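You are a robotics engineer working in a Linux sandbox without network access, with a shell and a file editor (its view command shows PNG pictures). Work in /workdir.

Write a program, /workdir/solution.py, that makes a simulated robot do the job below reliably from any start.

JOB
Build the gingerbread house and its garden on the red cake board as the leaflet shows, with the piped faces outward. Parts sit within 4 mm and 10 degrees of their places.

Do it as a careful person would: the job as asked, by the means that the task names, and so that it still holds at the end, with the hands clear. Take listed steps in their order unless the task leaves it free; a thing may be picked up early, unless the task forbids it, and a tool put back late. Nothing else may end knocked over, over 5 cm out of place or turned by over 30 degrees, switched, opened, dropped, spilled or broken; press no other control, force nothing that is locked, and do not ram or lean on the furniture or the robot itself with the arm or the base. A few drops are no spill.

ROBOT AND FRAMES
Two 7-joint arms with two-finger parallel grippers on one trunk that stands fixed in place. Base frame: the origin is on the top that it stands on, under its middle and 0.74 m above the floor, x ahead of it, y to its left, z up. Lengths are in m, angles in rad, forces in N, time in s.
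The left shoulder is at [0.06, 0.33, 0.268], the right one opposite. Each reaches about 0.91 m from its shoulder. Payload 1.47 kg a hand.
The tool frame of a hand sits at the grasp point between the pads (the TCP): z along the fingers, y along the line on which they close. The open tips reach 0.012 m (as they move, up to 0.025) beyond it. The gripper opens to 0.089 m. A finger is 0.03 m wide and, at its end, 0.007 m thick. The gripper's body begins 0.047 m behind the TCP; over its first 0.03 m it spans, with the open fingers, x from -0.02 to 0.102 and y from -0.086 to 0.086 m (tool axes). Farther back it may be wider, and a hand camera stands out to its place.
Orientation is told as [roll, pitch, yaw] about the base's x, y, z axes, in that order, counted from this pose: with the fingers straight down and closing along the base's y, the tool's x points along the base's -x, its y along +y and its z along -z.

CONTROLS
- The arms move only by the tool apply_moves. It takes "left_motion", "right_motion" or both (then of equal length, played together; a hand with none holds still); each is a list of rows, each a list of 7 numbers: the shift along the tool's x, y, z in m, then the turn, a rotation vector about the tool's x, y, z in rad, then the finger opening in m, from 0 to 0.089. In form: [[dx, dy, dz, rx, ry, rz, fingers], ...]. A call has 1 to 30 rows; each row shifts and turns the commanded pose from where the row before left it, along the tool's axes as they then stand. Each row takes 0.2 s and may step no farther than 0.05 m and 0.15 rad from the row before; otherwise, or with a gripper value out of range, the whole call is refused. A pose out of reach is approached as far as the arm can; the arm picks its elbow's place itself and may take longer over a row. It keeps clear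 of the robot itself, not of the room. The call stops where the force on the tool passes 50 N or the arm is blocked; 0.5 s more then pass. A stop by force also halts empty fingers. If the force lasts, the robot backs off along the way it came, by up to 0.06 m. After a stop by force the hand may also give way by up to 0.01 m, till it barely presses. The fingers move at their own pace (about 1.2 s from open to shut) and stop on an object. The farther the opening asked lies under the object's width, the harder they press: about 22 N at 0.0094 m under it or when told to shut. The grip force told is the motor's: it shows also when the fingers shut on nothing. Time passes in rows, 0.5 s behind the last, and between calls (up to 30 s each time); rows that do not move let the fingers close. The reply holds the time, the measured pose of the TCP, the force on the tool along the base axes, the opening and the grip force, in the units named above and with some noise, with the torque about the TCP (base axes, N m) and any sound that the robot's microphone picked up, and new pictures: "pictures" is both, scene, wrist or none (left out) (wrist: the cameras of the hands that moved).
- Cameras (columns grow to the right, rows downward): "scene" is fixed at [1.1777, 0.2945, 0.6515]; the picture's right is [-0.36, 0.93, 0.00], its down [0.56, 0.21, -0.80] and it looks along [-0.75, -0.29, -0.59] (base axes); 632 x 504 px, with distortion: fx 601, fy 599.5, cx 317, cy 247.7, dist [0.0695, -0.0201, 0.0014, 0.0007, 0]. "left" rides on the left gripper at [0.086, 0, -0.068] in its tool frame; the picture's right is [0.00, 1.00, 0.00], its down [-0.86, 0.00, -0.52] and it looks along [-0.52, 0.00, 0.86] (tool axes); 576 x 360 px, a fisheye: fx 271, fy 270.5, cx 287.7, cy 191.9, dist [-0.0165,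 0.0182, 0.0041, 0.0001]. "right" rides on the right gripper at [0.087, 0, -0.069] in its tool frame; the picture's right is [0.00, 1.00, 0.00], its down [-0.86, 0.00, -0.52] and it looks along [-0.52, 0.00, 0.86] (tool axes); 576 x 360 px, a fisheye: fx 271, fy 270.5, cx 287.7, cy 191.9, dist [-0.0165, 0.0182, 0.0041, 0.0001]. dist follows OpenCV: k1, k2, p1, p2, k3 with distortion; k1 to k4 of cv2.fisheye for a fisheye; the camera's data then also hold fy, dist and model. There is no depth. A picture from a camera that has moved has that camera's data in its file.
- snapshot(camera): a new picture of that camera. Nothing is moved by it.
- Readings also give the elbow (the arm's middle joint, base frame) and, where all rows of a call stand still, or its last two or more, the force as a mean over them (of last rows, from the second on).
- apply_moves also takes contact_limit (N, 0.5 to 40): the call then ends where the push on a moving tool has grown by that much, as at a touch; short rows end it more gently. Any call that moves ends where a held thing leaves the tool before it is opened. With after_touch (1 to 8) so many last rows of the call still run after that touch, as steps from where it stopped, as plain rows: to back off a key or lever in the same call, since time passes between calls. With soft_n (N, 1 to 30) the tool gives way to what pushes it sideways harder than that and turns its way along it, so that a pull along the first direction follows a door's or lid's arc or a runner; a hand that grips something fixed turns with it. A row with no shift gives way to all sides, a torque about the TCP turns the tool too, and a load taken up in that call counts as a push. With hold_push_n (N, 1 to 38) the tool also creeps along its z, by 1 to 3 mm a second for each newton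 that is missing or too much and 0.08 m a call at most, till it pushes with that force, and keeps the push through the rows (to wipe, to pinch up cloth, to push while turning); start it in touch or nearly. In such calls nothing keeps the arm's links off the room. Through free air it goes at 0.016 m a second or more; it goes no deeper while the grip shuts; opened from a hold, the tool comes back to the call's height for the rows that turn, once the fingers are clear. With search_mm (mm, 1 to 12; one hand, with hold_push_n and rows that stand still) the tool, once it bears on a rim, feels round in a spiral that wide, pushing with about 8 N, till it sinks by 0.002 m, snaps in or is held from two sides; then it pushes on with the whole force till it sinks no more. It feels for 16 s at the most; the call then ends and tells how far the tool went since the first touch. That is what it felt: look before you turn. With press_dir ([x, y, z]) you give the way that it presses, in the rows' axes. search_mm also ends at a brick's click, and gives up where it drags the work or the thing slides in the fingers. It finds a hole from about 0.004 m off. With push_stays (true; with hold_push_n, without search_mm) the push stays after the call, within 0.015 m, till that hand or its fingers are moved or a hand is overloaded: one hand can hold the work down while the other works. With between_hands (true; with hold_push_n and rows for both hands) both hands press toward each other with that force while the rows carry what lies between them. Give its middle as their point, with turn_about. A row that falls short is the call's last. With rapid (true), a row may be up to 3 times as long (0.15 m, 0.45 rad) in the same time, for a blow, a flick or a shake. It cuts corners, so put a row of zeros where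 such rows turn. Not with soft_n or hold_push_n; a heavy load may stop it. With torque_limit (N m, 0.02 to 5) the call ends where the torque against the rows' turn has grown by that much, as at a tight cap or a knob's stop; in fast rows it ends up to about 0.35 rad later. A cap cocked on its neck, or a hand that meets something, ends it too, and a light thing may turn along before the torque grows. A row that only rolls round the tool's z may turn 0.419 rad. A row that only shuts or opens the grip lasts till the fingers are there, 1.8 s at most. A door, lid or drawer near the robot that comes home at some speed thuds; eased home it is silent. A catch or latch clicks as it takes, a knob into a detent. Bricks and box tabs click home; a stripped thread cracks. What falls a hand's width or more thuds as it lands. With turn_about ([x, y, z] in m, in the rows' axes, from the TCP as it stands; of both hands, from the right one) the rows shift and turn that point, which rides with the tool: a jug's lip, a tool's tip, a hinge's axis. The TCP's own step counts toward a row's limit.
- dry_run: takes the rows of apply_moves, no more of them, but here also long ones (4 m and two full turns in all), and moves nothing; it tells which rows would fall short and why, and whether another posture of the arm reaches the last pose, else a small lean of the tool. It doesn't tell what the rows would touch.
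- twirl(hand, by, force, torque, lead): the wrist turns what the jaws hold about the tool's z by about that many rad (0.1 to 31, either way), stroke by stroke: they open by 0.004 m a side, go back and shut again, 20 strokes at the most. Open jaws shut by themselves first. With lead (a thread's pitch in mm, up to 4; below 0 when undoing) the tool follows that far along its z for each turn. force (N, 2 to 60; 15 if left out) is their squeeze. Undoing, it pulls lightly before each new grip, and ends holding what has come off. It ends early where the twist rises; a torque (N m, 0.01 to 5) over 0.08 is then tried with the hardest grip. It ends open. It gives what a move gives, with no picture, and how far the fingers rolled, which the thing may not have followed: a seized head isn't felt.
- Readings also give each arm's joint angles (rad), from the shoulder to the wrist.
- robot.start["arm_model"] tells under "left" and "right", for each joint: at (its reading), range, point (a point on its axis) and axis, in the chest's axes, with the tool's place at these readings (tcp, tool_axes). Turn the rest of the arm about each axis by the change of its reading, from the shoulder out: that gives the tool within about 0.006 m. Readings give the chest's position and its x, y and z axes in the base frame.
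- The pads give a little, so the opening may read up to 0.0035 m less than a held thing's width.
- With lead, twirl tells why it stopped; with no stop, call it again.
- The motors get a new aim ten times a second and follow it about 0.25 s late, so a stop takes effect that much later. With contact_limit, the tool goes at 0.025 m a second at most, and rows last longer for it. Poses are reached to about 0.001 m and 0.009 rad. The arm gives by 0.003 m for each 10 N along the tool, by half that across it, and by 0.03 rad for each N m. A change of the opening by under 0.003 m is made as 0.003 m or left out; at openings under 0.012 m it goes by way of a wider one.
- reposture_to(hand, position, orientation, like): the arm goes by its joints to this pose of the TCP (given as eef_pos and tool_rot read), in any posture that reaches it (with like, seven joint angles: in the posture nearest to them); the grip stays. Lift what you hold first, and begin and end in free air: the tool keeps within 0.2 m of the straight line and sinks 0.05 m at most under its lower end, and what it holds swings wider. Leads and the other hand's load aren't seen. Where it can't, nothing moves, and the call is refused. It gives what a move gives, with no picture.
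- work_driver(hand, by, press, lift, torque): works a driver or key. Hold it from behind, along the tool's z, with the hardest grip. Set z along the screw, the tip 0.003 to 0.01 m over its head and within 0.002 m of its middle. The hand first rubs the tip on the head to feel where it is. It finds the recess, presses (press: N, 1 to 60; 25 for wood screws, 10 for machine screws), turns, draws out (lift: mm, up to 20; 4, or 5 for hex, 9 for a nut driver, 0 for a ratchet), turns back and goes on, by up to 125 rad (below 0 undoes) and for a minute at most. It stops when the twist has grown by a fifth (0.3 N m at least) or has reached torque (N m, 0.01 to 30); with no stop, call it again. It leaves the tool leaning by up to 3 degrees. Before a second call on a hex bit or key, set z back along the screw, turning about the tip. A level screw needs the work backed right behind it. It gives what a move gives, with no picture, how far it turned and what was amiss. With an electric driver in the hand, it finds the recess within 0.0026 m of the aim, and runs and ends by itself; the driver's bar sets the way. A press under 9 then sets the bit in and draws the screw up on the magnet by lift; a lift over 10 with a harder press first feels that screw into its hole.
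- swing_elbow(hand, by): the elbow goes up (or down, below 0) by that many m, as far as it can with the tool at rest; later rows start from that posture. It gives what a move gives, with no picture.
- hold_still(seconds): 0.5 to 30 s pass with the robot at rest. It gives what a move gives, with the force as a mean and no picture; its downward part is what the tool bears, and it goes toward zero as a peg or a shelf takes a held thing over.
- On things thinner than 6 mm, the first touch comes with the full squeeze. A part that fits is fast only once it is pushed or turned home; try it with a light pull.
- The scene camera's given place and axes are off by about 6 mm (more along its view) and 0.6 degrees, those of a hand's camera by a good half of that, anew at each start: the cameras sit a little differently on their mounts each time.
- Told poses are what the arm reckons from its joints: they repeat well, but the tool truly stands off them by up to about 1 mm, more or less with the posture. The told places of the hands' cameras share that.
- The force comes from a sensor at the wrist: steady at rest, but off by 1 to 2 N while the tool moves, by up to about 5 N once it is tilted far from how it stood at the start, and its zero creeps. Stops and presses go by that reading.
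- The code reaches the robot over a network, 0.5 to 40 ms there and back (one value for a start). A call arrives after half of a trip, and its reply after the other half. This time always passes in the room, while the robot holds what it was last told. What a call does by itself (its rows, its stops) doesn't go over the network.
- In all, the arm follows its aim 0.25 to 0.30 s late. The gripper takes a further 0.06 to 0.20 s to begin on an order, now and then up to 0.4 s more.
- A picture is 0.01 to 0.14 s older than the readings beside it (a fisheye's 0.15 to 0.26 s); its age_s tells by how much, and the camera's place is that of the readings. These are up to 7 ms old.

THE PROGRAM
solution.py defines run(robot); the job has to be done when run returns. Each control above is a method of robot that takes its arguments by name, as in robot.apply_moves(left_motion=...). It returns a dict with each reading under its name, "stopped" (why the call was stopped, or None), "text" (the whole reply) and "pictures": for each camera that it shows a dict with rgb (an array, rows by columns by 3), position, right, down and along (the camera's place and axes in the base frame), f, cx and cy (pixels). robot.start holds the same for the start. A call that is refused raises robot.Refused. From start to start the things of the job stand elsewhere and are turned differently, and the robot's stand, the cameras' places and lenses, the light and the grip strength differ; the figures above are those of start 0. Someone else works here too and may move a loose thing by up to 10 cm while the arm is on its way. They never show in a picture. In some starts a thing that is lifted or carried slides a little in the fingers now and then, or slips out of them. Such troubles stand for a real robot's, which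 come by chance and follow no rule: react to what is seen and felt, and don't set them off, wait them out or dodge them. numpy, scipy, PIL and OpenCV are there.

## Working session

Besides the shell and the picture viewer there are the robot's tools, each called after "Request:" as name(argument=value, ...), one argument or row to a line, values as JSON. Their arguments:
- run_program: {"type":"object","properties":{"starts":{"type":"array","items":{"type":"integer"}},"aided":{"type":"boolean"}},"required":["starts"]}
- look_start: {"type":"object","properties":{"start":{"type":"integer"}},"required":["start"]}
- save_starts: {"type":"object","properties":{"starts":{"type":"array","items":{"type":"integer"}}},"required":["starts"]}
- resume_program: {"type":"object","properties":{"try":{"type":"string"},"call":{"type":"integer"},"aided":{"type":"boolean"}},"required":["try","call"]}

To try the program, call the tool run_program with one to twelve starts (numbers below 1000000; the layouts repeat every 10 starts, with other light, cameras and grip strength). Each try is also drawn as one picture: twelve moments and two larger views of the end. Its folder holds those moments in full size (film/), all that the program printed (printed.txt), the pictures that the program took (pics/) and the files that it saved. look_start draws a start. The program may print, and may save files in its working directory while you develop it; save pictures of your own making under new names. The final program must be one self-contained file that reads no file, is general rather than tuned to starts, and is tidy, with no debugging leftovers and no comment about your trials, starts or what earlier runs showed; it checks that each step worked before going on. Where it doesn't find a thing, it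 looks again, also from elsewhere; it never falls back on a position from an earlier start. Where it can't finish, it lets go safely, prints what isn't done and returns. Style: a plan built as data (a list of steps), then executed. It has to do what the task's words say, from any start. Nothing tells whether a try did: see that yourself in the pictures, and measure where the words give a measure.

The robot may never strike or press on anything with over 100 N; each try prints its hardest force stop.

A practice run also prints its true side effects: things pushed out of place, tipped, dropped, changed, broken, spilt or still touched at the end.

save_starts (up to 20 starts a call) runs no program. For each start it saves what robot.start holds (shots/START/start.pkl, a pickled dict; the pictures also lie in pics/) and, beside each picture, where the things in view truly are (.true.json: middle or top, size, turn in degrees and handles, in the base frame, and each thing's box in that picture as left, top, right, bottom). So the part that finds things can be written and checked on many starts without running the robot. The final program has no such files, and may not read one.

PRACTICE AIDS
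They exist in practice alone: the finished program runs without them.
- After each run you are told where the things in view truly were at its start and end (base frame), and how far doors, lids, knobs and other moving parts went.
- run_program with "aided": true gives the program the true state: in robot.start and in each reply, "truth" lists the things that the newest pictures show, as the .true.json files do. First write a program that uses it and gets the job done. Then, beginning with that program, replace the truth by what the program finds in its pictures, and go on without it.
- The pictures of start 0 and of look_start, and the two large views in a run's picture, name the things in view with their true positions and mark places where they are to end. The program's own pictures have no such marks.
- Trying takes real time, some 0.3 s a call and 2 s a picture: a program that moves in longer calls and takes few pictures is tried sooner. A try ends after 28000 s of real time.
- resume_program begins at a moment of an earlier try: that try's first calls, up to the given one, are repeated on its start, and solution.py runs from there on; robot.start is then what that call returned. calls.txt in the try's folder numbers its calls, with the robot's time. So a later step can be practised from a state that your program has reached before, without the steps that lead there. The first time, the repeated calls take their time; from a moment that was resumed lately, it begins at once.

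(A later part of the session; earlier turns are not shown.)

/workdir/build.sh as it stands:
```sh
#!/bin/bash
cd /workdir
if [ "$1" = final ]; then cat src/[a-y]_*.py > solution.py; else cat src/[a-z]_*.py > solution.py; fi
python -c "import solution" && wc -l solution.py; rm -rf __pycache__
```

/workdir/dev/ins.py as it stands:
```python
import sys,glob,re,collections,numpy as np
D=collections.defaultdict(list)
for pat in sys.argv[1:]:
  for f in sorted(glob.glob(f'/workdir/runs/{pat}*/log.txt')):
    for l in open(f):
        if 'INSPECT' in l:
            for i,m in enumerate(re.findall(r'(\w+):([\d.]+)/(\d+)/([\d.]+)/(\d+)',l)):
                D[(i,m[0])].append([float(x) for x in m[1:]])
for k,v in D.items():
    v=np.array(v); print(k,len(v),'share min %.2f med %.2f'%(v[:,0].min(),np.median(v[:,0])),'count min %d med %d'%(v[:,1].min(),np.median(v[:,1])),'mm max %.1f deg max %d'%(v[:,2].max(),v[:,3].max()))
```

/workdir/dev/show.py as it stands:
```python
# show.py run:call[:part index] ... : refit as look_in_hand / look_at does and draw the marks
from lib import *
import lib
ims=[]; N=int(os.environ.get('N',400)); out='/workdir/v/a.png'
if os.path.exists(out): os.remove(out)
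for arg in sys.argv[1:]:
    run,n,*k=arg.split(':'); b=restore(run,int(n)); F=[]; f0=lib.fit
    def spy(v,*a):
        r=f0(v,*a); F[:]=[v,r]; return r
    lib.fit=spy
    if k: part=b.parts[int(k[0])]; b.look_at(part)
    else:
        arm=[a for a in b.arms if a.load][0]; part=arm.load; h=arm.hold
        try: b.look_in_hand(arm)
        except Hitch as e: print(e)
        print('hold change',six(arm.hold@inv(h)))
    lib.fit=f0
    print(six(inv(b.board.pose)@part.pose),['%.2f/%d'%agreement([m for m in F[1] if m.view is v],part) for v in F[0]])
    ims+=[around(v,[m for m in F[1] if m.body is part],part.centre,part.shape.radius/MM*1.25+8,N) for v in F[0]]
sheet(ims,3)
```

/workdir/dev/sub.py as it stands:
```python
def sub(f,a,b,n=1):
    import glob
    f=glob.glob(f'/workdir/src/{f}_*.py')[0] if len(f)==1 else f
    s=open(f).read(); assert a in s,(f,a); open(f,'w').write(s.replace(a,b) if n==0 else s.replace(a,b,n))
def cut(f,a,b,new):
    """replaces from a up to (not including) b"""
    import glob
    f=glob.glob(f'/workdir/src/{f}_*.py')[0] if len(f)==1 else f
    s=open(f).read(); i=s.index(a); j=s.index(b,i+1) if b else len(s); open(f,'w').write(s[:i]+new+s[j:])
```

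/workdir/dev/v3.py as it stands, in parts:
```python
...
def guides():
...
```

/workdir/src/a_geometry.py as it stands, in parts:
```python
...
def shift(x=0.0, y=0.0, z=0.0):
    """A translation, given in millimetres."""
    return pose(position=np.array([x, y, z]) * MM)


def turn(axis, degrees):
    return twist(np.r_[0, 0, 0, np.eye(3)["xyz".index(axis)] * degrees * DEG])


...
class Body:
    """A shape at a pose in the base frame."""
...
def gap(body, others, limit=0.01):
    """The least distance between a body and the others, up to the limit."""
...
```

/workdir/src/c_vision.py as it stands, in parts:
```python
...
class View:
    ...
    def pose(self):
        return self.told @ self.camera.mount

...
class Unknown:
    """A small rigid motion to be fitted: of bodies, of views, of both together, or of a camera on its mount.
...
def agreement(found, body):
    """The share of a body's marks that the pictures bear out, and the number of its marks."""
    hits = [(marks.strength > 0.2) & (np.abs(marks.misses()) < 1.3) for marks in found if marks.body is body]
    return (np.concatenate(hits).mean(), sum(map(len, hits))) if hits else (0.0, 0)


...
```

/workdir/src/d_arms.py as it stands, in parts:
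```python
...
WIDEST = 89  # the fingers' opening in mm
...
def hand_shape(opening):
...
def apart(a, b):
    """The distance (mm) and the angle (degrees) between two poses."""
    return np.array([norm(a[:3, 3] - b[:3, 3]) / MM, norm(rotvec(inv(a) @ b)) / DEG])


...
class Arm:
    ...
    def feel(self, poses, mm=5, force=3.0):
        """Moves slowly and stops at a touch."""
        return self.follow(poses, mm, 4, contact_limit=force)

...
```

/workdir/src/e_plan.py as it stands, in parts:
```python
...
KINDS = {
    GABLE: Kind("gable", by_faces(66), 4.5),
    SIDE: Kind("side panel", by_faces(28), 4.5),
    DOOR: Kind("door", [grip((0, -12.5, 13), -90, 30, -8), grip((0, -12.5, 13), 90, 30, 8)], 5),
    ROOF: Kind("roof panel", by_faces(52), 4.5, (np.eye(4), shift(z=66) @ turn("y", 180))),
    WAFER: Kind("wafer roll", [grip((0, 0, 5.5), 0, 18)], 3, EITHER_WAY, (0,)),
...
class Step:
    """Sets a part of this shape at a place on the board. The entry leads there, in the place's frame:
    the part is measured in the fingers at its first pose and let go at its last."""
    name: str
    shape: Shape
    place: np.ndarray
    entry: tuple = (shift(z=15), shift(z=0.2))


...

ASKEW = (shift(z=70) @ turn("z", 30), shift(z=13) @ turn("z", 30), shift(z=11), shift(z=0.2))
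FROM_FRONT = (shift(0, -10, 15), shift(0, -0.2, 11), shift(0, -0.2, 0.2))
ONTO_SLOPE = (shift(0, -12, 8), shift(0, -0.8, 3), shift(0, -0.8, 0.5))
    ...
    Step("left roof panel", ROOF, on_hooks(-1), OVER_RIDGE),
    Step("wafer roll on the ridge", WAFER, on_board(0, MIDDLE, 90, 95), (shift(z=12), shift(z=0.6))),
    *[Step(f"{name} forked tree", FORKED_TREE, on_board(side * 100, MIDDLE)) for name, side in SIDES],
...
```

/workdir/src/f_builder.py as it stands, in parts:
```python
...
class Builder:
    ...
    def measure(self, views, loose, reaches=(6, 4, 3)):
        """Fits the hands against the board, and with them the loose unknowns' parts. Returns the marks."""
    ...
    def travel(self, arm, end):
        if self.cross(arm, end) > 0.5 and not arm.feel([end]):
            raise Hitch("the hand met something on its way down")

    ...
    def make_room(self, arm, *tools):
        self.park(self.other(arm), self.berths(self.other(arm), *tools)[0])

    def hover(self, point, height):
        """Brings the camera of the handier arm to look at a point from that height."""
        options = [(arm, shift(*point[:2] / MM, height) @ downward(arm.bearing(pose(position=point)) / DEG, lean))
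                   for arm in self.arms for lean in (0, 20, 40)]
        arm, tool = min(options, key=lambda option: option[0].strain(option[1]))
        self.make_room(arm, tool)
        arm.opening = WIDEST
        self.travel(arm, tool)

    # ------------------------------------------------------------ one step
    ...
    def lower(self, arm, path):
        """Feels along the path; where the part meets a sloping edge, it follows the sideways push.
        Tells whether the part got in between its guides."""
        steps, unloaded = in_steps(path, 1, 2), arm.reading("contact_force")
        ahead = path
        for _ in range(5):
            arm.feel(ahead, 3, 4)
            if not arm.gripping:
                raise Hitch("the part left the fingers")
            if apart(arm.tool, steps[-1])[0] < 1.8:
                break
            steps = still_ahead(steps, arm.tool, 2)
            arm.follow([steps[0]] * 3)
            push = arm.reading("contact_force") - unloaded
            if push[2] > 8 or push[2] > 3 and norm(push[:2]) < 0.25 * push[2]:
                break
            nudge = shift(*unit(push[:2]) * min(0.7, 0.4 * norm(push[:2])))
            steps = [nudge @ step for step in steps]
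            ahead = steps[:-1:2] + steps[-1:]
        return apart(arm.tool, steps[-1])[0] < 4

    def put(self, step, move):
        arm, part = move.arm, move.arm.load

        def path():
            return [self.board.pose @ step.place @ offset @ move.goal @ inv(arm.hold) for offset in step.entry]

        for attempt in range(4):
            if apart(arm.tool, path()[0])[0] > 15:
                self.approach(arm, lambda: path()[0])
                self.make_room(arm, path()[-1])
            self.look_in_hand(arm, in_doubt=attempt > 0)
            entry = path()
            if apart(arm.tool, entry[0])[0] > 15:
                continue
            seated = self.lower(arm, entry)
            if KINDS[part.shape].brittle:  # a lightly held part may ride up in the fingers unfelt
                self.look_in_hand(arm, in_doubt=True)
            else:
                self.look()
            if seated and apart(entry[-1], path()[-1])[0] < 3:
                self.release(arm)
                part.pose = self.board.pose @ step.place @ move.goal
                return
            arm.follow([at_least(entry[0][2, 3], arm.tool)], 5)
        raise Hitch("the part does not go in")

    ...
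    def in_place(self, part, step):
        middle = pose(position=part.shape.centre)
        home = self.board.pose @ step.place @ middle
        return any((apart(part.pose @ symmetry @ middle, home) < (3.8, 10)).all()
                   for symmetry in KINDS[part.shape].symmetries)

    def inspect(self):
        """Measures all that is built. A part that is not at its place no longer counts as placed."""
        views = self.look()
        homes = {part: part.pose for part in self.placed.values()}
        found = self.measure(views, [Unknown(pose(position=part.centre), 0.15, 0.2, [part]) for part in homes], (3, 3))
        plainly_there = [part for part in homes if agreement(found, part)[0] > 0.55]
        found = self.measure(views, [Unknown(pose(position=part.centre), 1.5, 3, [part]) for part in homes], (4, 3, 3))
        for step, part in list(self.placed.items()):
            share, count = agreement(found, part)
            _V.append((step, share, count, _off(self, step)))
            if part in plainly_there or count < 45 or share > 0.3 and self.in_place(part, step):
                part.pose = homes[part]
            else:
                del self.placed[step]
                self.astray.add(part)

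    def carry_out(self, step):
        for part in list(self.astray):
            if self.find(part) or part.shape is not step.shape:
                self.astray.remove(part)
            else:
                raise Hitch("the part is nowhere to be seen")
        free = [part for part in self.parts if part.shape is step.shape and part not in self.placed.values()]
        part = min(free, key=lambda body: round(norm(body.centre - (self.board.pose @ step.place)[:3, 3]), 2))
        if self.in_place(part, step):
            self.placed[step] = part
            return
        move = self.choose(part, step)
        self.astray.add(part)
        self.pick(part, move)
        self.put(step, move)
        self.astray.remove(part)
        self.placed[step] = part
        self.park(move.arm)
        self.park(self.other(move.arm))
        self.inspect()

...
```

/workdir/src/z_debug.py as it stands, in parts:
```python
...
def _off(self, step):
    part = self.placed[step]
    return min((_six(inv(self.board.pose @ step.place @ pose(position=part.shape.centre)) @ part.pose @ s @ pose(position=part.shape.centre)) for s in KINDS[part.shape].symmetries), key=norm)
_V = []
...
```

```bash
cat /tmp/o1; echo; cat /tmp/o2
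```

```text
firm   door         n29 side 0.3 0.4 0.5 15/28:123 | z 0.0 0.1 2.7 15/28:123
firm   fence        n35 side 0.2 0.4 0.6 15/29:345 | z 0.1 0.2 0.3 18/30:303
firm   forked tree  n40 side 0.2 0.5 0.8 17/21:215 | z 0.1 0.4 3.3 18/33:250
firm   gable        n39 side 0.5 0.9 1.1 18/38:42 | z 0.2 0.7 1.9 17/26:43
firm   pointed tree n40 side 0.4 0.8 1.0 15/28:258 | z 0.1 0.2 0.5 15/22:272
firm   purple drop  n40 side 0.1 0.2 0.2 18/39:395 | z 0.0 0.1 1.4 18/43:378
firm   roof panel   n38 side 0.4 0.8 1.2 18/33:175 | z 0.1 0.3 0.4 18/33:154
firm   side panel   n38 side 0.2 0.5 0.6 15/27:107 | z 0.1 0.2 2.8 18/33:85
firm   wafer roll   n32 side 0.1 0.2 0.2 15/22:184 | z 0.1 0.2 1.5 18/34:230
firm   yellow drop  n40 side 0.1 0.2 0.3 18/39:433 | z 0.0 0.1 0.1 15/22:421
real                n23 side 0.9 1.9 2.1 18/39:161roo | z 0.5 1.3 3.2 18/39:335fen
slid   door         n29 side 0.3 0.5 0.9 17/21:124 | z 0.4 6.4 10.0 22/34:127
slid   fence        n35 side 0.2 0.4 0.5 15/29:345 | z 0.2 0.6 0.9 18/38:339
slid   forked tree  n40 side 0.6 1.0 1.3 18/32:212 | z 0.8 2.1 6.5 18/34:283
slid   gable        n39 side 0.8 1.6 2.0 17/26:43 | z 1.3 2.9 4.5 17/26:43
slid   pointed tree n40 side 0.7 1.8 3.4 18/31:308 | z 0.8 1.5 9.8 18/40:259
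slid   purple drop  n40 side 0.2 0.5 0.8 21/46:407 | z 0.6 2.9 5.0 15/25:378
slid   roof panel   n38 side 0.7 1.4 2.0 18/31:171 | z 1.5 2.3 2.5 18/33:154
slid   side panel   n38 side 0.5 0.9 1.8 17/24:102 | z 0.9 2.1 4.0 17/24:102
slid   wafer roll   n32 side 0.1 0.3 0.4 22/37:197 | z 1.2 2.5 9.0 18/32:185
slid   yellow drop  n40 side 0.2 0.4 0.8 18/32:396 | z 0.4 0.9 1.7 15/22:421

firm   door         n29 side 0.3 0.4 0.5 15/28:123 | z 0.0 0.1 2.8 15/28:123
firm   fence        n35 side 0.2 0.4 0.6 15/29:345 | z 0.1 0.2 0.3 18/30:303
firm   forked tree  n40 side 0.2 0.5 0.8 17/21:215 | z 0.1 0.4 3.2 18/33:250
firm   gable        n39 side 0.5 0.9 1.1 18/38:42 | z 0.2 0.7 2.2 18/32:41
firm   pointed tree n40 side 0.4 0.8 1.0 15/28:258 | z 0.1 0.2 0.5 15/22:272
firm   purple drop  n40 side 0.1 0.2 0.2 18/39:395 | z 0.0 0.1 1.5 18/43:378
firm   roof panel   n38 side 0.4 0.8 1.2 18/33:175 | z 0.1 0.3 0.4 18/33:154
firm   side panel   n38 side 0.2 0.5 0.6 15/27:107 | z 0.1 0.2 3.0 18/33:85
firm   wafer roll   n32 side 0.1 0.2 0.2 15/22:184 | z 0.1 0.2 1.9 18/34:230
firm   yellow drop  n40 side 0.1 0.2 0.3 18/39:433 | z 0.0 0.1 0.1 15/22:421
real                n23 side 0.8 1.6 1.9 18/39:335fen | z 0.5 1.4 3.2 18/39:335fen
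slid   door         n29 side 0.4 0.8 1.0 21/46:125 | z 0.3 6.4 10.0 22/34:127
slid   fence        n35 side 0.3 0.5 0.5 15/29:345 | z 0.2 0.6 0.9 15/28:314
slid   forked tree  n40 side 0.4 0.8 0.9 18/30:202 | z 0.7 2.0 6.5 18/34:283
slid   gable        n39 side 0.8 1.4 2.0 17/26:43 | z 1.0 2.6 4.5 17/26:43
slid   pointed tree n40 side 0.7 1.3 3.3 18/40:259 | z 0.6 1.2 9.8 18/40:259
slid   purple drop  n40 side 0.2 0.6 0.8 21/46:407 | z 0.6 3.1 5.0 15/25:378
slid   roof panel   n38 side 0.7 1.5 1.9 15/26:143 | z 1.0 1.9 2.3 18/33:154
slid   side panel   n38 side 0.4 1.0 1.4 17/24:102 | z 0.7 1.4 3.4 18/33:85
slid   wafer roll   n32 side 0.1 0.3 0.4 22/36:194 | z 0.8 1.3 9.0 18/32:185
slid   yellow drop  n40 side 0.2 0.4 0.7 18/32:396 | z 0.4 0.9 1.8 15/22:421
```

```bash
cd /workdir/dev; cat > ed.py <<'EOF'
from sub import *
sub('f','[PRI]','[(0.3, 0.8)]')
sub('f','''        Tells whether the part got in between its guides."""''','''        Tells whether the part got in between its guides, and whether it met any on the way."""''')
sub('f','''        for _ in range(5):
            arm.feel(ahead''','''        for touches in range(5):
            arm.feel(ahead''')
sub('f','''        return apart(arm.tool, steps[-1])[0] < 4
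''','''        return apart(arm.tool, steps[-1])[0] < 4, touches > 0
''')
sub('f','''            seated = self.lower(arm, entry)
            if KINDS[part.shape].brittle:  # a lightly held part may ride up in the fingers unfelt''','''            seated, touched = self.lower(arm, entry)
            if touched or KINDS[part.shape].brittle:  # a lightly held part may ride up in the fingers unfelt''')
sub('f','share > 0.3 and self.in_place','share > 0.4 and self.in_place')
sub('e','(shift(z=15), shift(z=0.2))','(shift(z=20), shift(z=0.2))')
sub('e','shift(z=13) @ turn("z", 30), shift(z=11)','shift(z=17) @ turn("z", 30), shift(z=15)')
sub('e','shift(0, -10, 15), shift(0, -0.2, 11)','shift(0, -10, 22), shift(0, -0.2, 18)')
sub('e','(shift(z=12), shift(z=0.6))','(shift(z=15), shift(z=0.6))')
EOF
python ed.py; cd ..; ./build.sh
```

```text
1459 solution.py
```

Request:
run_program(
  starts=[37,41,42,45,48,49],
  aided=true,
)

```text
start 37: the program ran to its end; ended at 888 s after 472 calls; force stops 0; side effects: none; picture: runs/023_start37/film.png
truly, at the start (base frame, m): red cake board middle [0.391, 0.023, 0.02], turned 43.0 degrees; gingerbread gable middle [0.148, -0.06, 0.058], turned 43.0 degrees; gingerbread gable middle [0.491, 0.26, 0.058], turned 43.0 degrees; gingerbread roof panel middle [0.192, -0.108, 0.043], turned 43.0 degrees; gingerbread roof panel middle [0.536, 0.213, 0.043], turned 43.0 degrees; gingerbread side panel middle [0.259, -0.135, 0.036], turned 43.0 degrees; gingerbread side panel middle [0.558, 0.145, 0.036], turned 43.0 degrees; chocolate door middle [0.115, -0.179, 0.033], turned 43.0 degrees; forked tree biscuit middle [0.185, -0.203, 0.043], turned 43.0 degrees; pointed tree biscuit middle [0.237, -0.244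, 0.052], turned 43.0 degrees; gingerbread fence middle [0.307, -0.179, 0.026], turned 43.0 degrees; forked tree biscuit middle [0.631, 0.213, 0.043], turned 43.0 degrees; pointed tree biscuit middle [0.668, 0.159, 0.052], turned 43.0 degrees; gingerbread fence middle [0.599, 0.094, 0.026], turned 43.0 degrees; wafer roll middle [0.504, -0.097, 0.019], turned -47.0 degrees; yellow fruit drop middle [0.358, -0.22, 0.021], turned 43.0 degrees
truly, at the end (base frame, m): red cake board middle [0.391, 0.023, 0.02], turned 43.0 degrees; gingerbread gable middle [0.392, 0.024, 0.07], turned 43.0 degrees; gingerbread gable middle [0.334, 0.086, 0.07], turned -137.0 degrees; gingerbread roof panel middle [0.34, 0.032, 0.099], turned -47.0 degrees; gingerbread roof panel middle [0.387, 0.077, 0.099], turned 133.0 degrees; gingerbread side panel middle [0.329, 0.023, 0.048], turned -47.0 degrees; gingerbread side panel middle [0.397, 0.086, 0.048], turned 133.0 degrees; chocolate door middle [0.397, 0.017, 0.045], turned 44.0 degrees; forked tree biscuit middle [0.29, -0.014, 0.055], turned 43.0 degrees; pointed tree biscuit middle [0.29, -0.013, 0.064], turned -47.0 degrees; gingerbread fence middle [0.384, -0.1, 0.038], turned 43.0 degrees; forked tree biscuit middle [0.436, 0.123, 0.055], turned 43.0 degrees; pointed tree biscuit middle [0.436, 0.123, 0.064], turned 132.0 degrees; gingerbread fence middle [0.515, 0.022, 0.038], turned 43.0 degrees; wafer roll middle [0.363, 0.054, 0.126], turned 43.0 degrees; yellow fruit drop middle [0.405, -0.03, 0.033], turned 49.0 degrees
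The house and its garden are built.
real 1276 cpu 115

start 41: the program ran to its end; ended at 892 s after 491 calls; force stops 0; side effects: none; picture: runs/023_start41/film.png
truly, at the start (base frame, m): red cake board middle [0.417, 0.03, 0.02], turned 44.0 degrees; gingerbread gable middle [0.175, -0.056, 0.058], turned 44.0 degrees; gingerbread gable middle [0.515, 0.268, 0.058], turned 44.0 degrees; gingerbread roof panel middle [0.219, -0.103, 0.043], turned 44.0 degrees; gingerbread roof panel middle [0.56, 0.221, 0.043], turned 44.0 degrees; gingerbread side panel middle [0.286, -0.13, 0.036], turned 44.0 degrees; gingerbread side panel middle [0.583, 0.153, 0.036], turned 44.0 degrees; chocolate door middle [0.143, -0.176, 0.033], turned 44.0 degrees; forked tree biscuit middle [0.213, -0.199, 0.043], turned 44.0 degrees; pointed tree biscuit middle [0.266, -0.239, 0.052], turned 44.0 degrees; gingerbread fence middle [0.334, -0.173, 0.026], turned 44.0 degrees; forked tree biscuit middle [0.655, 0.222, 0.043], turned 44.0 degrees; pointed tree biscuit middle [0.693, 0.168, 0.052], turned 44.0 degrees; gingerbread fence middle [0.624, 0.103, 0.026], turned 44.0 degrees; wafer roll middle [0.531, -0.09, 0.019], turned -46.0 degrees; yellow fruit drop middle [0.386, -0.213, 0.021], turned 44.0 degrees
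truly, at the end (base frame, m): red cake board middle [0.416, 0.029, 0.02], turned 44.0 degrees; gingerbread gable middle [0.415, 0.029, 0.07], turned 44.0 degrees; gingerbread gable middle [0.357, 0.09, 0.07], turned -136.0 degrees; gingerbread roof panel middle [0.364, 0.036, 0.099], turned -47.0 degrees; gingerbread roof panel middle [0.41, 0.081, 0.098], turned 133.0 degrees; gingerbread side panel middle [0.353, 0.028, 0.048], turned -47.0 degrees; gingerbread side panel middle [0.42, 0.092, 0.048], turned 134.0 degrees; chocolate door middle [0.422, 0.023, 0.045], turned 44.0 degrees; forked tree biscuit middle [0.315, -0.01, 0.055], turned 44.0 degrees; pointed tree biscuit middle [0.315, -0.01, 0.064], turned -46.0 degrees; gingerbread fence middle [0.41, -0.095, 0.038], turned 44.0 degrees; forked tree biscuit middle [0.459, 0.128, 0.055], turned 43.0 degrees; pointed tree biscuit middle [0.46, 0.128, 0.064], turned 134.0 degrees; gingerbread fence middle [0.54, 0.029, 0.038], turned 44.0 degrees; wafer roll middle [0.387, 0.059, 0.126], turned -136.0 degrees; yellow fruit drop middle [0.43, -0.025, 0.033], turned 44.0 degrees
The house and its garden are built.
real 1279 cpu 114

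start 42: the program ran to its end; ended at 837 s after 452 calls; force stops 0; side effects: none; picture: runs/023_start42/film.png
truly, at the start (base frame, m): red cake board middle [0.414, 0.028, 0.02], turned 47.0 degrees; gingerbread gable middle [0.177, -0.073, 0.058], turned 47.0 degrees; gingerbread gable middle [0.498, 0.271, 0.058], turned 47.0 degrees; gingerbread roof panel middle [0.225, -0.117, 0.043], turned 47.0 degrees; gingerbread roof panel middle [0.545, 0.227, 0.043], turned 47.0 degrees; gingerbread side panel middle [0.293, -0.139, 0.036], turned 47.0 degrees; gingerbread side panel middle [0.572, 0.161, 0.036], turned 47.0 degrees; chocolate door middle [0.154, -0.194, 0.033], turned 47.0 degrees; forked tree biscuit middle [0.225, -0.213, 0.043], turned 47.0 degrees; pointed tree biscuit middle [0.279, -0.25, 0.052], turned 47.0 degrees; gingerbread fence middle [0.344, -0.18, 0.026], turned 47.0 degrees; forked tree biscuit middle [0.64, 0.234, 0.043], turned 47.0 degrees; pointed tree biscuit middle [0.681, 0.182, 0.052], turned 47.0 degrees; gingerbread fence middle [0.617, 0.113, 0.026], turned 47.0 degrees; wafer roll middle [0.535, -0.085, 0.019], turned -43.0 degrees; yellow fruit drop middle [0.398, -0.217, 0.021], turned 47.0 degrees
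truly, at the end (base frame, m): red cake board middle [0.414, 0.028, 0.02], turned 47.0 degrees; gingerbread gable middle [0.415, 0.028, 0.07], turned 47.0 degrees; gingerbread gable middle [0.352, 0.085, 0.07], turned -133.0 degrees; gingerbread roof panel middle [0.362, 0.032, 0.099], turned -43.0 degrees; gingerbread roof panel middle [0.405, 0.08, 0.099], turned 137.0 degrees; gingerbread side panel middle [0.352, 0.022, 0.048], turned -43.0 degrees; gingerbread side panel middle [0.415, 0.09, 0.048], turned 137.0 degrees; chocolate door middle [0.42, 0.022, 0.045], turned 47.0 degrees; forked tree biscuit middle [0.315, -0.017, 0.055], turned 47.0 degrees; pointed tree biscuit middle [0.316, -0.017, 0.064], turned 137.0 degrees; gingerbread fence middle [0.415, -0.097, 0.038], turned 47.0 degrees; forked tree biscuit middle [0.452, 0.129, 0.055], turned 47.0 degrees; pointed tree biscuit middle [0.452, 0.129, 0.064], turned 137.0 degrees; gingerbread fence middle [0.538, 0.035, 0.038], turned 47.0 degrees; wafer roll middle [0.383, 0.057, 0.126], turned 47.0 degrees; yellow fruit drop middle [0.431, -0.025, 0.033], turned 47.0 degrees
The house and its garden are built.
real 1219 cpu 113

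start 45: the program ran to its end; ended at 848 s after 453 calls; force stops 0; side effects: none; picture: runs/023_start45/film.png
truly, at the start (base frame, m): red cake board middle [0.444, 0.07, 0.02], turned 43.0 degrees; gingerbread gable middle [0.201, -0.014, 0.058], turned 43.0 degrees; gingerbread gable middle [0.544, 0.307, 0.058], turned 43.0 degrees; gingerbread roof panel middle [0.245, -0.061, 0.043], turned 43.0 degrees; gingerbread roof panel middle [0.588, 0.26, 0.043], turned 43.0 degrees; gingerbread side panel middle [0.311, -0.088, 0.036], turned 43.0 degrees; gingerbread side panel middle [0.611, 0.192, 0.036], turned 43.0 degrees; chocolate door middle [0.168, -0.133, 0.033], turned 43.0 degrees; forked tree biscuit middle [0.238, -0.157, 0.043], turned 43.0 degrees; pointed tree biscuit middle [0.29, -0.197, 0.052], turned 43.0 degrees; gingerbread fence middle [0.359, -0.132, 0.026], turned 43.0 degrees; forked tree biscuit middle [0.684, 0.26, 0.043], turned 43.0 degrees; pointed tree biscuit middle [0.721, 0.206, 0.052], turned 43.0 degrees; gingerbread fence middle [0.651, 0.141, 0.026], turned 43.0 degrees; wafer roll middle [0.557, -0.05, 0.019], turned -47.0 degrees; yellow fruit drop middle [0.411, -0.173, 0.021], turned 43.0 degrees
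truly, at the end (base frame, m): red cake board middle [0.444, 0.07, 0.02], turned 43.0 degrees; gingerbread gable middle [0.444, 0.07, 0.07], turned 43.0 degrees; gingerbread gable middle [0.386, 0.132, 0.07], turned -137.0 degrees; gingerbread roof panel middle [0.391, 0.08, 0.098], turned -47.0 degrees; gingerbread roof panel middle [0.439, 0.122, 0.098], turned 133.0 degrees; gingerbread side panel middle [0.381, 0.069, 0.048], turned -47.0 degrees; gingerbread side panel middle [0.451, 0.132, 0.048], turned 133.0 degrees; chocolate door middle [0.45, 0.064, 0.045], turned 44.0 degrees; forked tree biscuit middle [0.342, 0.032, 0.055], turned 43.0 degrees; pointed tree biscuit middle [0.342, 0.032, 0.064], turned -47.0 degrees; gingerbread fence middle [0.437, -0.053, 0.038], turned 43.0 degrees; forked tree biscuit middle [0.488, 0.169, 0.055], turned 44.0 degrees; pointed tree biscuit middle [0.488, 0.169, 0.064], turned -46.0 degrees; gingerbread fence middle [0.568, 0.069, 0.038], turned 43.0 degrees; wafer roll middle [0.415, 0.101, 0.126], turned 43.0 degrees; yellow fruit drop middle [0.457, 0.016, 0.033], turned 43.0 degrees
The house and its garden are built.
real 1204 cpu 111

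start 48: the program ran to its end; ended at 668 s after 361 calls; force stops 0; side effects: none; picture: runs/023_start48/film.png
truly, at the start (base frame, m): red cake board middle [0.437, 0.067, 0.02], turned 46.0 degrees; gingerbread gable middle [0.199, -0.031, 0.058], turned 46.0 degrees; gingerbread gable middle [0.523, 0.309, 0.058], turned 46.0 degrees; gingerbread roof panel middle [0.246, -0.076, 0.043], turned 46.0 degrees; gingerbread roof panel middle [0.57, 0.264, 0.043], turned 46.0 degrees; gingerbread side panel middle [0.314, -0.099, 0.036], turned 46.0 degrees; gingerbread side panel middle [0.597, 0.198, 0.036], turned 46.0 degrees; chocolate door middle [0.174, -0.152, 0.033], turned 46.0 degrees; forked tree biscuit middle [0.245, -0.172, 0.043], turned 46.0 degrees; pointed tree biscuit middle [0.299, -0.209, 0.052], turned 46.0 degrees; gingerbread fence middle [0.365, -0.14, 0.026], turned 46.0 degrees; forked tree biscuit middle [0.666, 0.27, 0.043], turned 46.0 degrees; pointed tree biscuit middle [0.706, 0.218, 0.052], turned 46.0 degrees; gingerbread fence middle [0.64, 0.149, 0.026], turned 46.0 degrees; wafer roll middle [0.557, -0.047, 0.019], turned -44.0 degrees; yellow fruit drop middle [0.419, -0.178, 0.021], turned 46.0 degrees
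truly, at the end (base frame, m): red cake board middle [0.437, 0.067, 0.02], turned 46.0 degrees; gingerbread gable middle [0.437, 0.067, 0.07], turned 46.0 degrees; gingerbread gable middle [0.375, 0.125, 0.07], turned -133.0 degrees; gingerbread roof panel middle [0.383, 0.073, 0.099], turned -43.0 degrees; gingerbread roof panel middle [0.427, 0.121, 0.099], turned 137.0 degrees; gingerbread side panel middle [0.375, 0.062, 0.048], turned -44.0 degrees; gingerbread side panel middle [0.439, 0.13, 0.048], turned 136.0 degrees; chocolate door middle [0.443, 0.062, 0.045], turned 47.0 degrees; forked tree biscuit middle [0.338, 0.024, 0.055], turned 46.0 degrees; pointed tree biscuit middle [0.299, -0.209, 0.052], turned 46.0 degrees; gingerbread fence middle [0.365, -0.14, 0.026], turned 46.0 degrees; forked tree biscuit middle [0.666, 0.27, 0.043], turned 46.0 degrees; pointed tree biscuit middle [0.706, 0.218, 0.052], turned 46.0 degrees; gingerbread fence middle [0.64, 0.149, 0.026], turned 46.0 degrees; wafer roll middle [0.407, 0.096, 0.126], turned -133.0 degrees; yellow fruit drop middle [0.419, -0.178, 0.021], turned 46.0 degrees
AMISS 235 left roof panel
@ 238 find
left roof panel: the hand met something on its way down
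@ 256 find
left roof panel: the hand met something on its way down
@ 270 find
left roof panel: the hand met something on its way down
@ 284 find
left roof panel: the hand met something on its way down
@ 298 find
right forked tree: the hand met something on its way down
@ 316 find
right forked tree: the hand met something on its way down
@ 328 find
right forked tree: the hand met something on its way down
@ 340 find
right forked tree: the hand met something on its way down
@ 352 find
right forked tree: the hand met something on its way down
Not done: left roof panel, right forked tree, left pointed tree, right pointed tree, left fence, right fence, back left drop, back right drop, front left drop, front right drop
real 847 cpu 72

start 49: the program ran to its end; ended at 849 s after 476 calls; force stops 0; side effects: none; picture: runs/023_start49/film.png
truly, at the start (base frame, m): red cake board middle [0.426, 0.045, 0.02], turned 45.0 degrees; gingerbread gable middle [0.185, -0.045, 0.058], turned 45.0 degrees; gingerbread gable middle [0.52, 0.285, 0.058], turned 45.0 degrees; gingerbread roof panel middle [0.23, -0.091, 0.043], turned 45.0 degrees; gingerbread roof panel middle [0.565, 0.238, 0.043], turned 45.0 degrees; gingerbread side panel middle [0.297, -0.117, 0.036], turned 45.0 degrees; gingerbread side panel middle [0.589, 0.171, 0.036], turned 45.0 degrees; chocolate door middle [0.156, -0.165, 0.033], turned 45.0 degrees; forked tree biscuit middle [0.226, -0.187, 0.043], turned 45.0 degrees; pointed tree biscuit middle [0.279, -0.226, 0.052], turned 45.0 degrees; gingerbread fence middle [0.346, -0.16, 0.026], turned 45.0 degrees; forked tree biscuit middle [0.661, 0.241, 0.043], turned 45.0 degrees; pointed tree biscuit middle [0.699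, 0.188, 0.052], turned 45.0 degrees; gingerbread fence middle [0.631, 0.121, 0.026], turned 45.0 degrees; wafer roll middle [0.542, -0.073, 0.019], turned -45.0 degrees; yellow fruit drop middle [0.399, -0.199, 0.021], turned 45.0 degrees
truly, at the end (base frame, m): red cake board middle [0.426, 0.045, 0.02], turned 45.0 degrees; gingerbread gable middle [0.426, 0.045, 0.07], turned 45.0 degrees; gingerbread gable middle [0.367, 0.106, 0.07], turned -135.0 degrees; gingerbread roof panel middle [0.373, 0.054, 0.098], turned -46.0 degrees; gingerbread roof panel middle [0.42, 0.097, 0.098], turned 134.0 degrees; gingerbread side panel middle [0.364, 0.042, 0.048], turned -46.0 degrees; gingerbread side panel middle [0.431, 0.108, 0.048], turned 135.0 degrees; chocolate door middle [0.432, 0.039, 0.045], turned 45.0 degrees; forked tree biscuit middle [0.325, 0.005, 0.055], turned 44.0 degrees; pointed tree biscuit middle [0.325, 0.005, 0.064], turned 134.0 degrees; gingerbread fence middle [0.422, -0.078, 0.038], turned 45.0 degrees; forked tree biscuit middle [0.468, 0.145, 0.055], turned 45.0 degrees; pointed tree biscuit middle [0.469, 0.145, 0.064], turned 135.0 degrees; gingerbread fence middle [0.55, 0.047, 0.038], turned 44.0 degrees; wafer roll middle [0.397, 0.075, 0.126], turned 45.0 degrees; yellow fruit drop middle [0.44, -0.009, 0.033], turned 45.0 degrees
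@ 445 pick
front right drop: the part is not where it was
The house and its garden are built.
real 1234 cpu 115
```

```bash
cd /workdir; grep -E 'INSPECT|AMISS|locate' runs/023_start48/log.txt | sed -n '7,13p' | cut -c1-260; cd dev; python ins.py 022 023; N=600 python show.py 023_start48:235:7
```

```text
[174  357.2]   INSPECT gab:0.85/111/0.7/0 gab:0.77/79/1.1/1 sid:0.86/7/1.3/2 sid:0.79/82/0.9/1 doo:0.86/84/1.6/2 roo:0.93/584/1.2/1 roo:0.67/129/3.2/6
[194  391.4]   INSPECT gab:0.84/110/0.7/1 gab:0.71/77/1.5/3 sid:0.67/6/1.6/3 sid:0.79/82/0.9/1 doo:0.85/86/1.7/2 roo:0.95/537/1.2/1 roo:0.41/51/0.4/1 waf:0.79/97/0.7/1
[235  463.1]   INSPECT gab:0.83/108/0.6/0 gab:0.70/88/0.6/5 sid:0.33/3/0.5/1 sid:0.77/87/1.3/3 doo:0.87/84/1.6/1 roo:0.95/536/1.1/1 roo:0.36/56/0.8/1 waf:0.82/94/0.8/1 for:0.82/137/0.4/2
[235  463.1] AMISS left roof panel 0.35714285714285715 56 [-0.7  0.3  0.2 -0.2  0.7 -0.1]
[236  465.8]    locate 0.7 s 0.4772727272727273 [-58.2  45.1  79.7 -42.3  44.2 -82.6]
[248  485.2]    locate 0.8 s 0.45664739884393063 [-381.6 -278.5    2.1   -2.    -0.2   -1.8]
[250  490.2]    locate 1.0 s 0.23809523809523808 [-384.5 -278.6    1.7    1.1    2.4  178.9]
(0, 'gab') 207 share min 0.75 med 0.85 count min 100 med 110 mm max 1.4 deg max 2
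(1, 'gab') 195 share min 0.62 med 0.82 count min 60 med 80 mm max 2.0 deg max 6
(2, 'sid') 183 share min 0.00 med 0.94 count min 1 med 5 mm max 2.8 deg max 4
(3, 'sid') 171 share min 0.63 med 0.84 count min 47 med 72 mm max 1.8 deg max 3
(4, 'doo') 159 share min 0.64 med 0.76 count min 74 med 86 mm max 2.2 deg max 6
(5, 'roo') 147 share min 0.93 med 0.96 count min 480 med 681 mm max 1.5 deg max 1
(6, 'roo') 135 share min 0.36 med 0.80 count min 41 med 71 mm max 3.2 deg max 6
(7, 'waf') 123 share min 0.77 med 0.83 count min 79 med 88 mm max 1.5 deg max 1
(8, 'for') 111 share min 0.79 med 0.88 count min 59 med 72 mm max 1.3 deg max 3
(9, 'for') 99 share min 0.69 med 0.85 count min 11 med 53 mm max 1.8 deg max 3
(10, 'poi') 88 share min 0.71 med 0.91 count min 76 med 95 mm max 1.6 deg max 2
(11, 'poi') 77 share min 0.76 med 0.87 count min 184 med 211 mm max 1.7 deg max 3
(12, 'fen') 66 share min 0.27 med 0.89 count min 102 med 161 mm max 3.8 deg max 9
(13, 'fen') 52 share min 0.81 med 0.88 count min 93 med 103 mm max 2.0 deg max 2
(14, 'yel') 41 share min 0.76 med 0.87 count min 67 med 69 mm max 1.5 deg max 3
(15, 'pur') 32 share min 0.79 med 0.86 count min 70 med 71 mm max 1.4 deg max 2
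(16, 'pur') 20 share min 0.79 med 0.83 count min 72 med 72 mm max 0.9 deg max 2
(17, 'yel') 10 share min 0.67 med 0.80 count min 66 med 67 mm max 1.5 deg max 2
(13, 'yel') 3 share min 0.81 med 0.86 count min 80 med 80 mm max 0.9 deg max 2
(14, 'pur') 3 share min 0.89 med 0.90 count min 81 med 82 mm max 0.9 deg max 1
(16, 'yel') 1 share min 0.86 med 0.86 count min 77 med 77 mm max 0.9 deg max 2
[-58.89  43.96  79.79 -42.87  43.06 -82.49] ['1.00/2', '0.42/24', '0.53/19']
```

View /workdir/v/a.png

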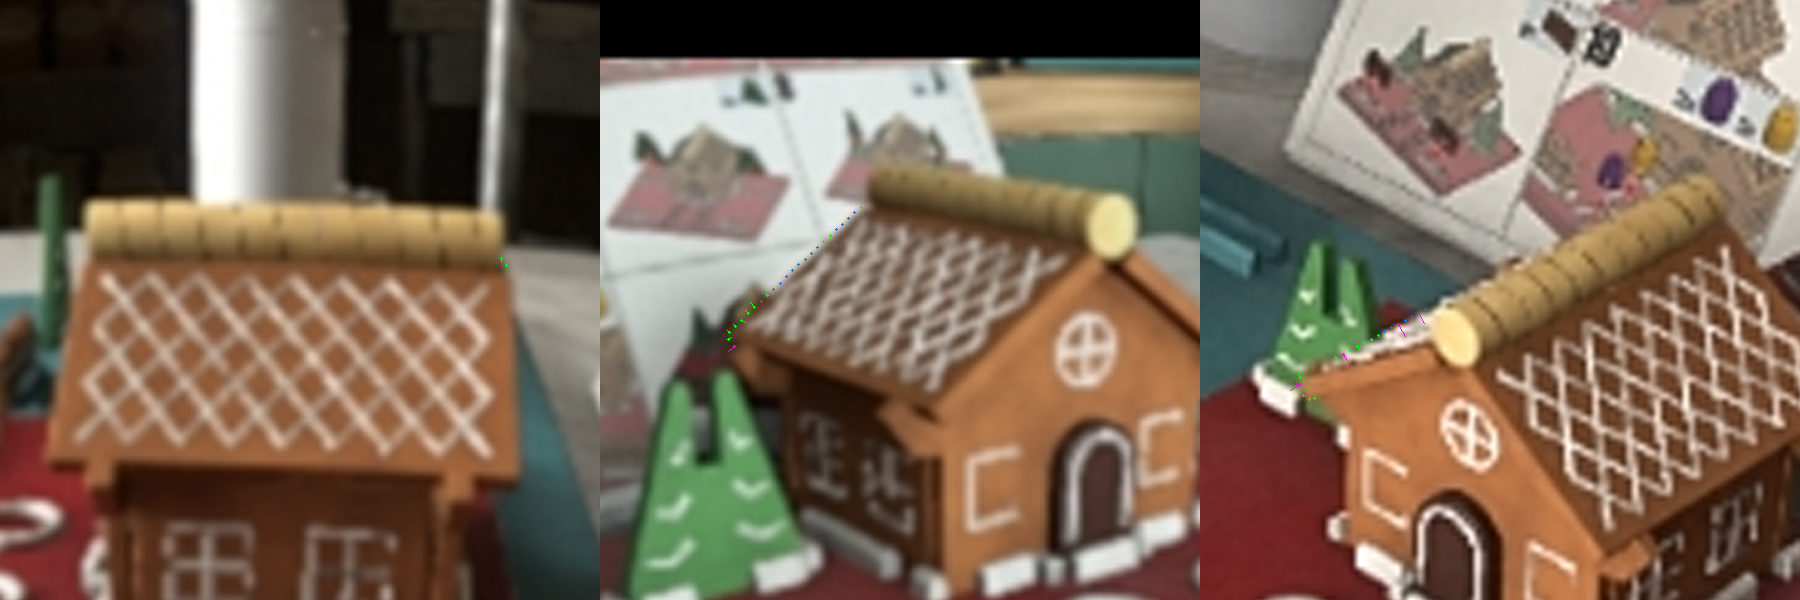

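```bash
cd /workdir/dev; cat > ed.py <<'EOF'
from sub import *
cut('f','        plainly_there =','    def carry_out','''        at_home = {part: agreement(found, part)[0] for part in homes}
        found = self.measure(views, [Unknown(pose(position=part.centre), 1.5, 3, [part]) for part in homes], (4, 3, 3))
        for step, part in list(self.placed.items()):
            share, count = agreement(found, part)
            _V.append((step, share, count, _off(self, step)))
            gone = (0.6 - share) * count > 20
            if gone or (share - at_home[part]) * count > 15 and not self.in_place(part, step):
                del self.placed[step]
                self.astray.add(part)
            else:
                part.pose = homes[part]

''')
sub('f','''        self.make_room(arm, tool)
        arm.opening = WIDEST
        self.travel(arm, tool)
''','''        while gap(Body(hand_shape(WIDEST), tool), self.scene, 0.03) < 0.03:
            tool = shift(z=10) @ tool
        arm.opening = WIDEST
        with suppress(Hitch):
            self.make_room(arm, tool)
            self.travel(arm, tool)
''')
sub('f','to look at a point from that height."""','to look at a point from that height, as far as it gets there."""')
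EOF
python ed.py; cd ..; ./build.sh; cat dev/scan.py
```

```text
1463 solution.py
# scan.py runs... : true in-hand offsets (tool frame) of held parts against the nominal grip, where they change
from lib import *
import lib
for run in sys.argv[1:]:
    try: start,log=load(run)
    except Exception as e: continue
    out=[]; last={}
    for n,(c,a,r) in enumerate(log,1):
        if isinstance(r,str) or 'state' not in a or 'truth' not in r: continue
        st=a['state']; th=r['truth']
        for k in st['loads']:
            if k is None: continue
            shape=PACKING[k][0]; P=moved(st['poses'][k],shape.corners); c=(P.min(0)+P.max(0))/2
            t=min([t for t in th if KINDS[shape].name.split()[0] in t['name']] or th,key=lambda t:norm(np.array(t['centre'])-c)); d=(np.array(t['centre'])-c)@st['board'][:3,:3]/MM
            if 1.7<norm(d)<25 or (norm(d)<25 and t['tilt']>1 and shape not in (ROOF,WAFER)): out.append('%d %s %s t%d'%(n,KINDS[shape].name[:4],' '.join('%.0f'%x for x in d),t['tilt']))
    print(run,' | '.join(out)); lib._logs.clear()
```

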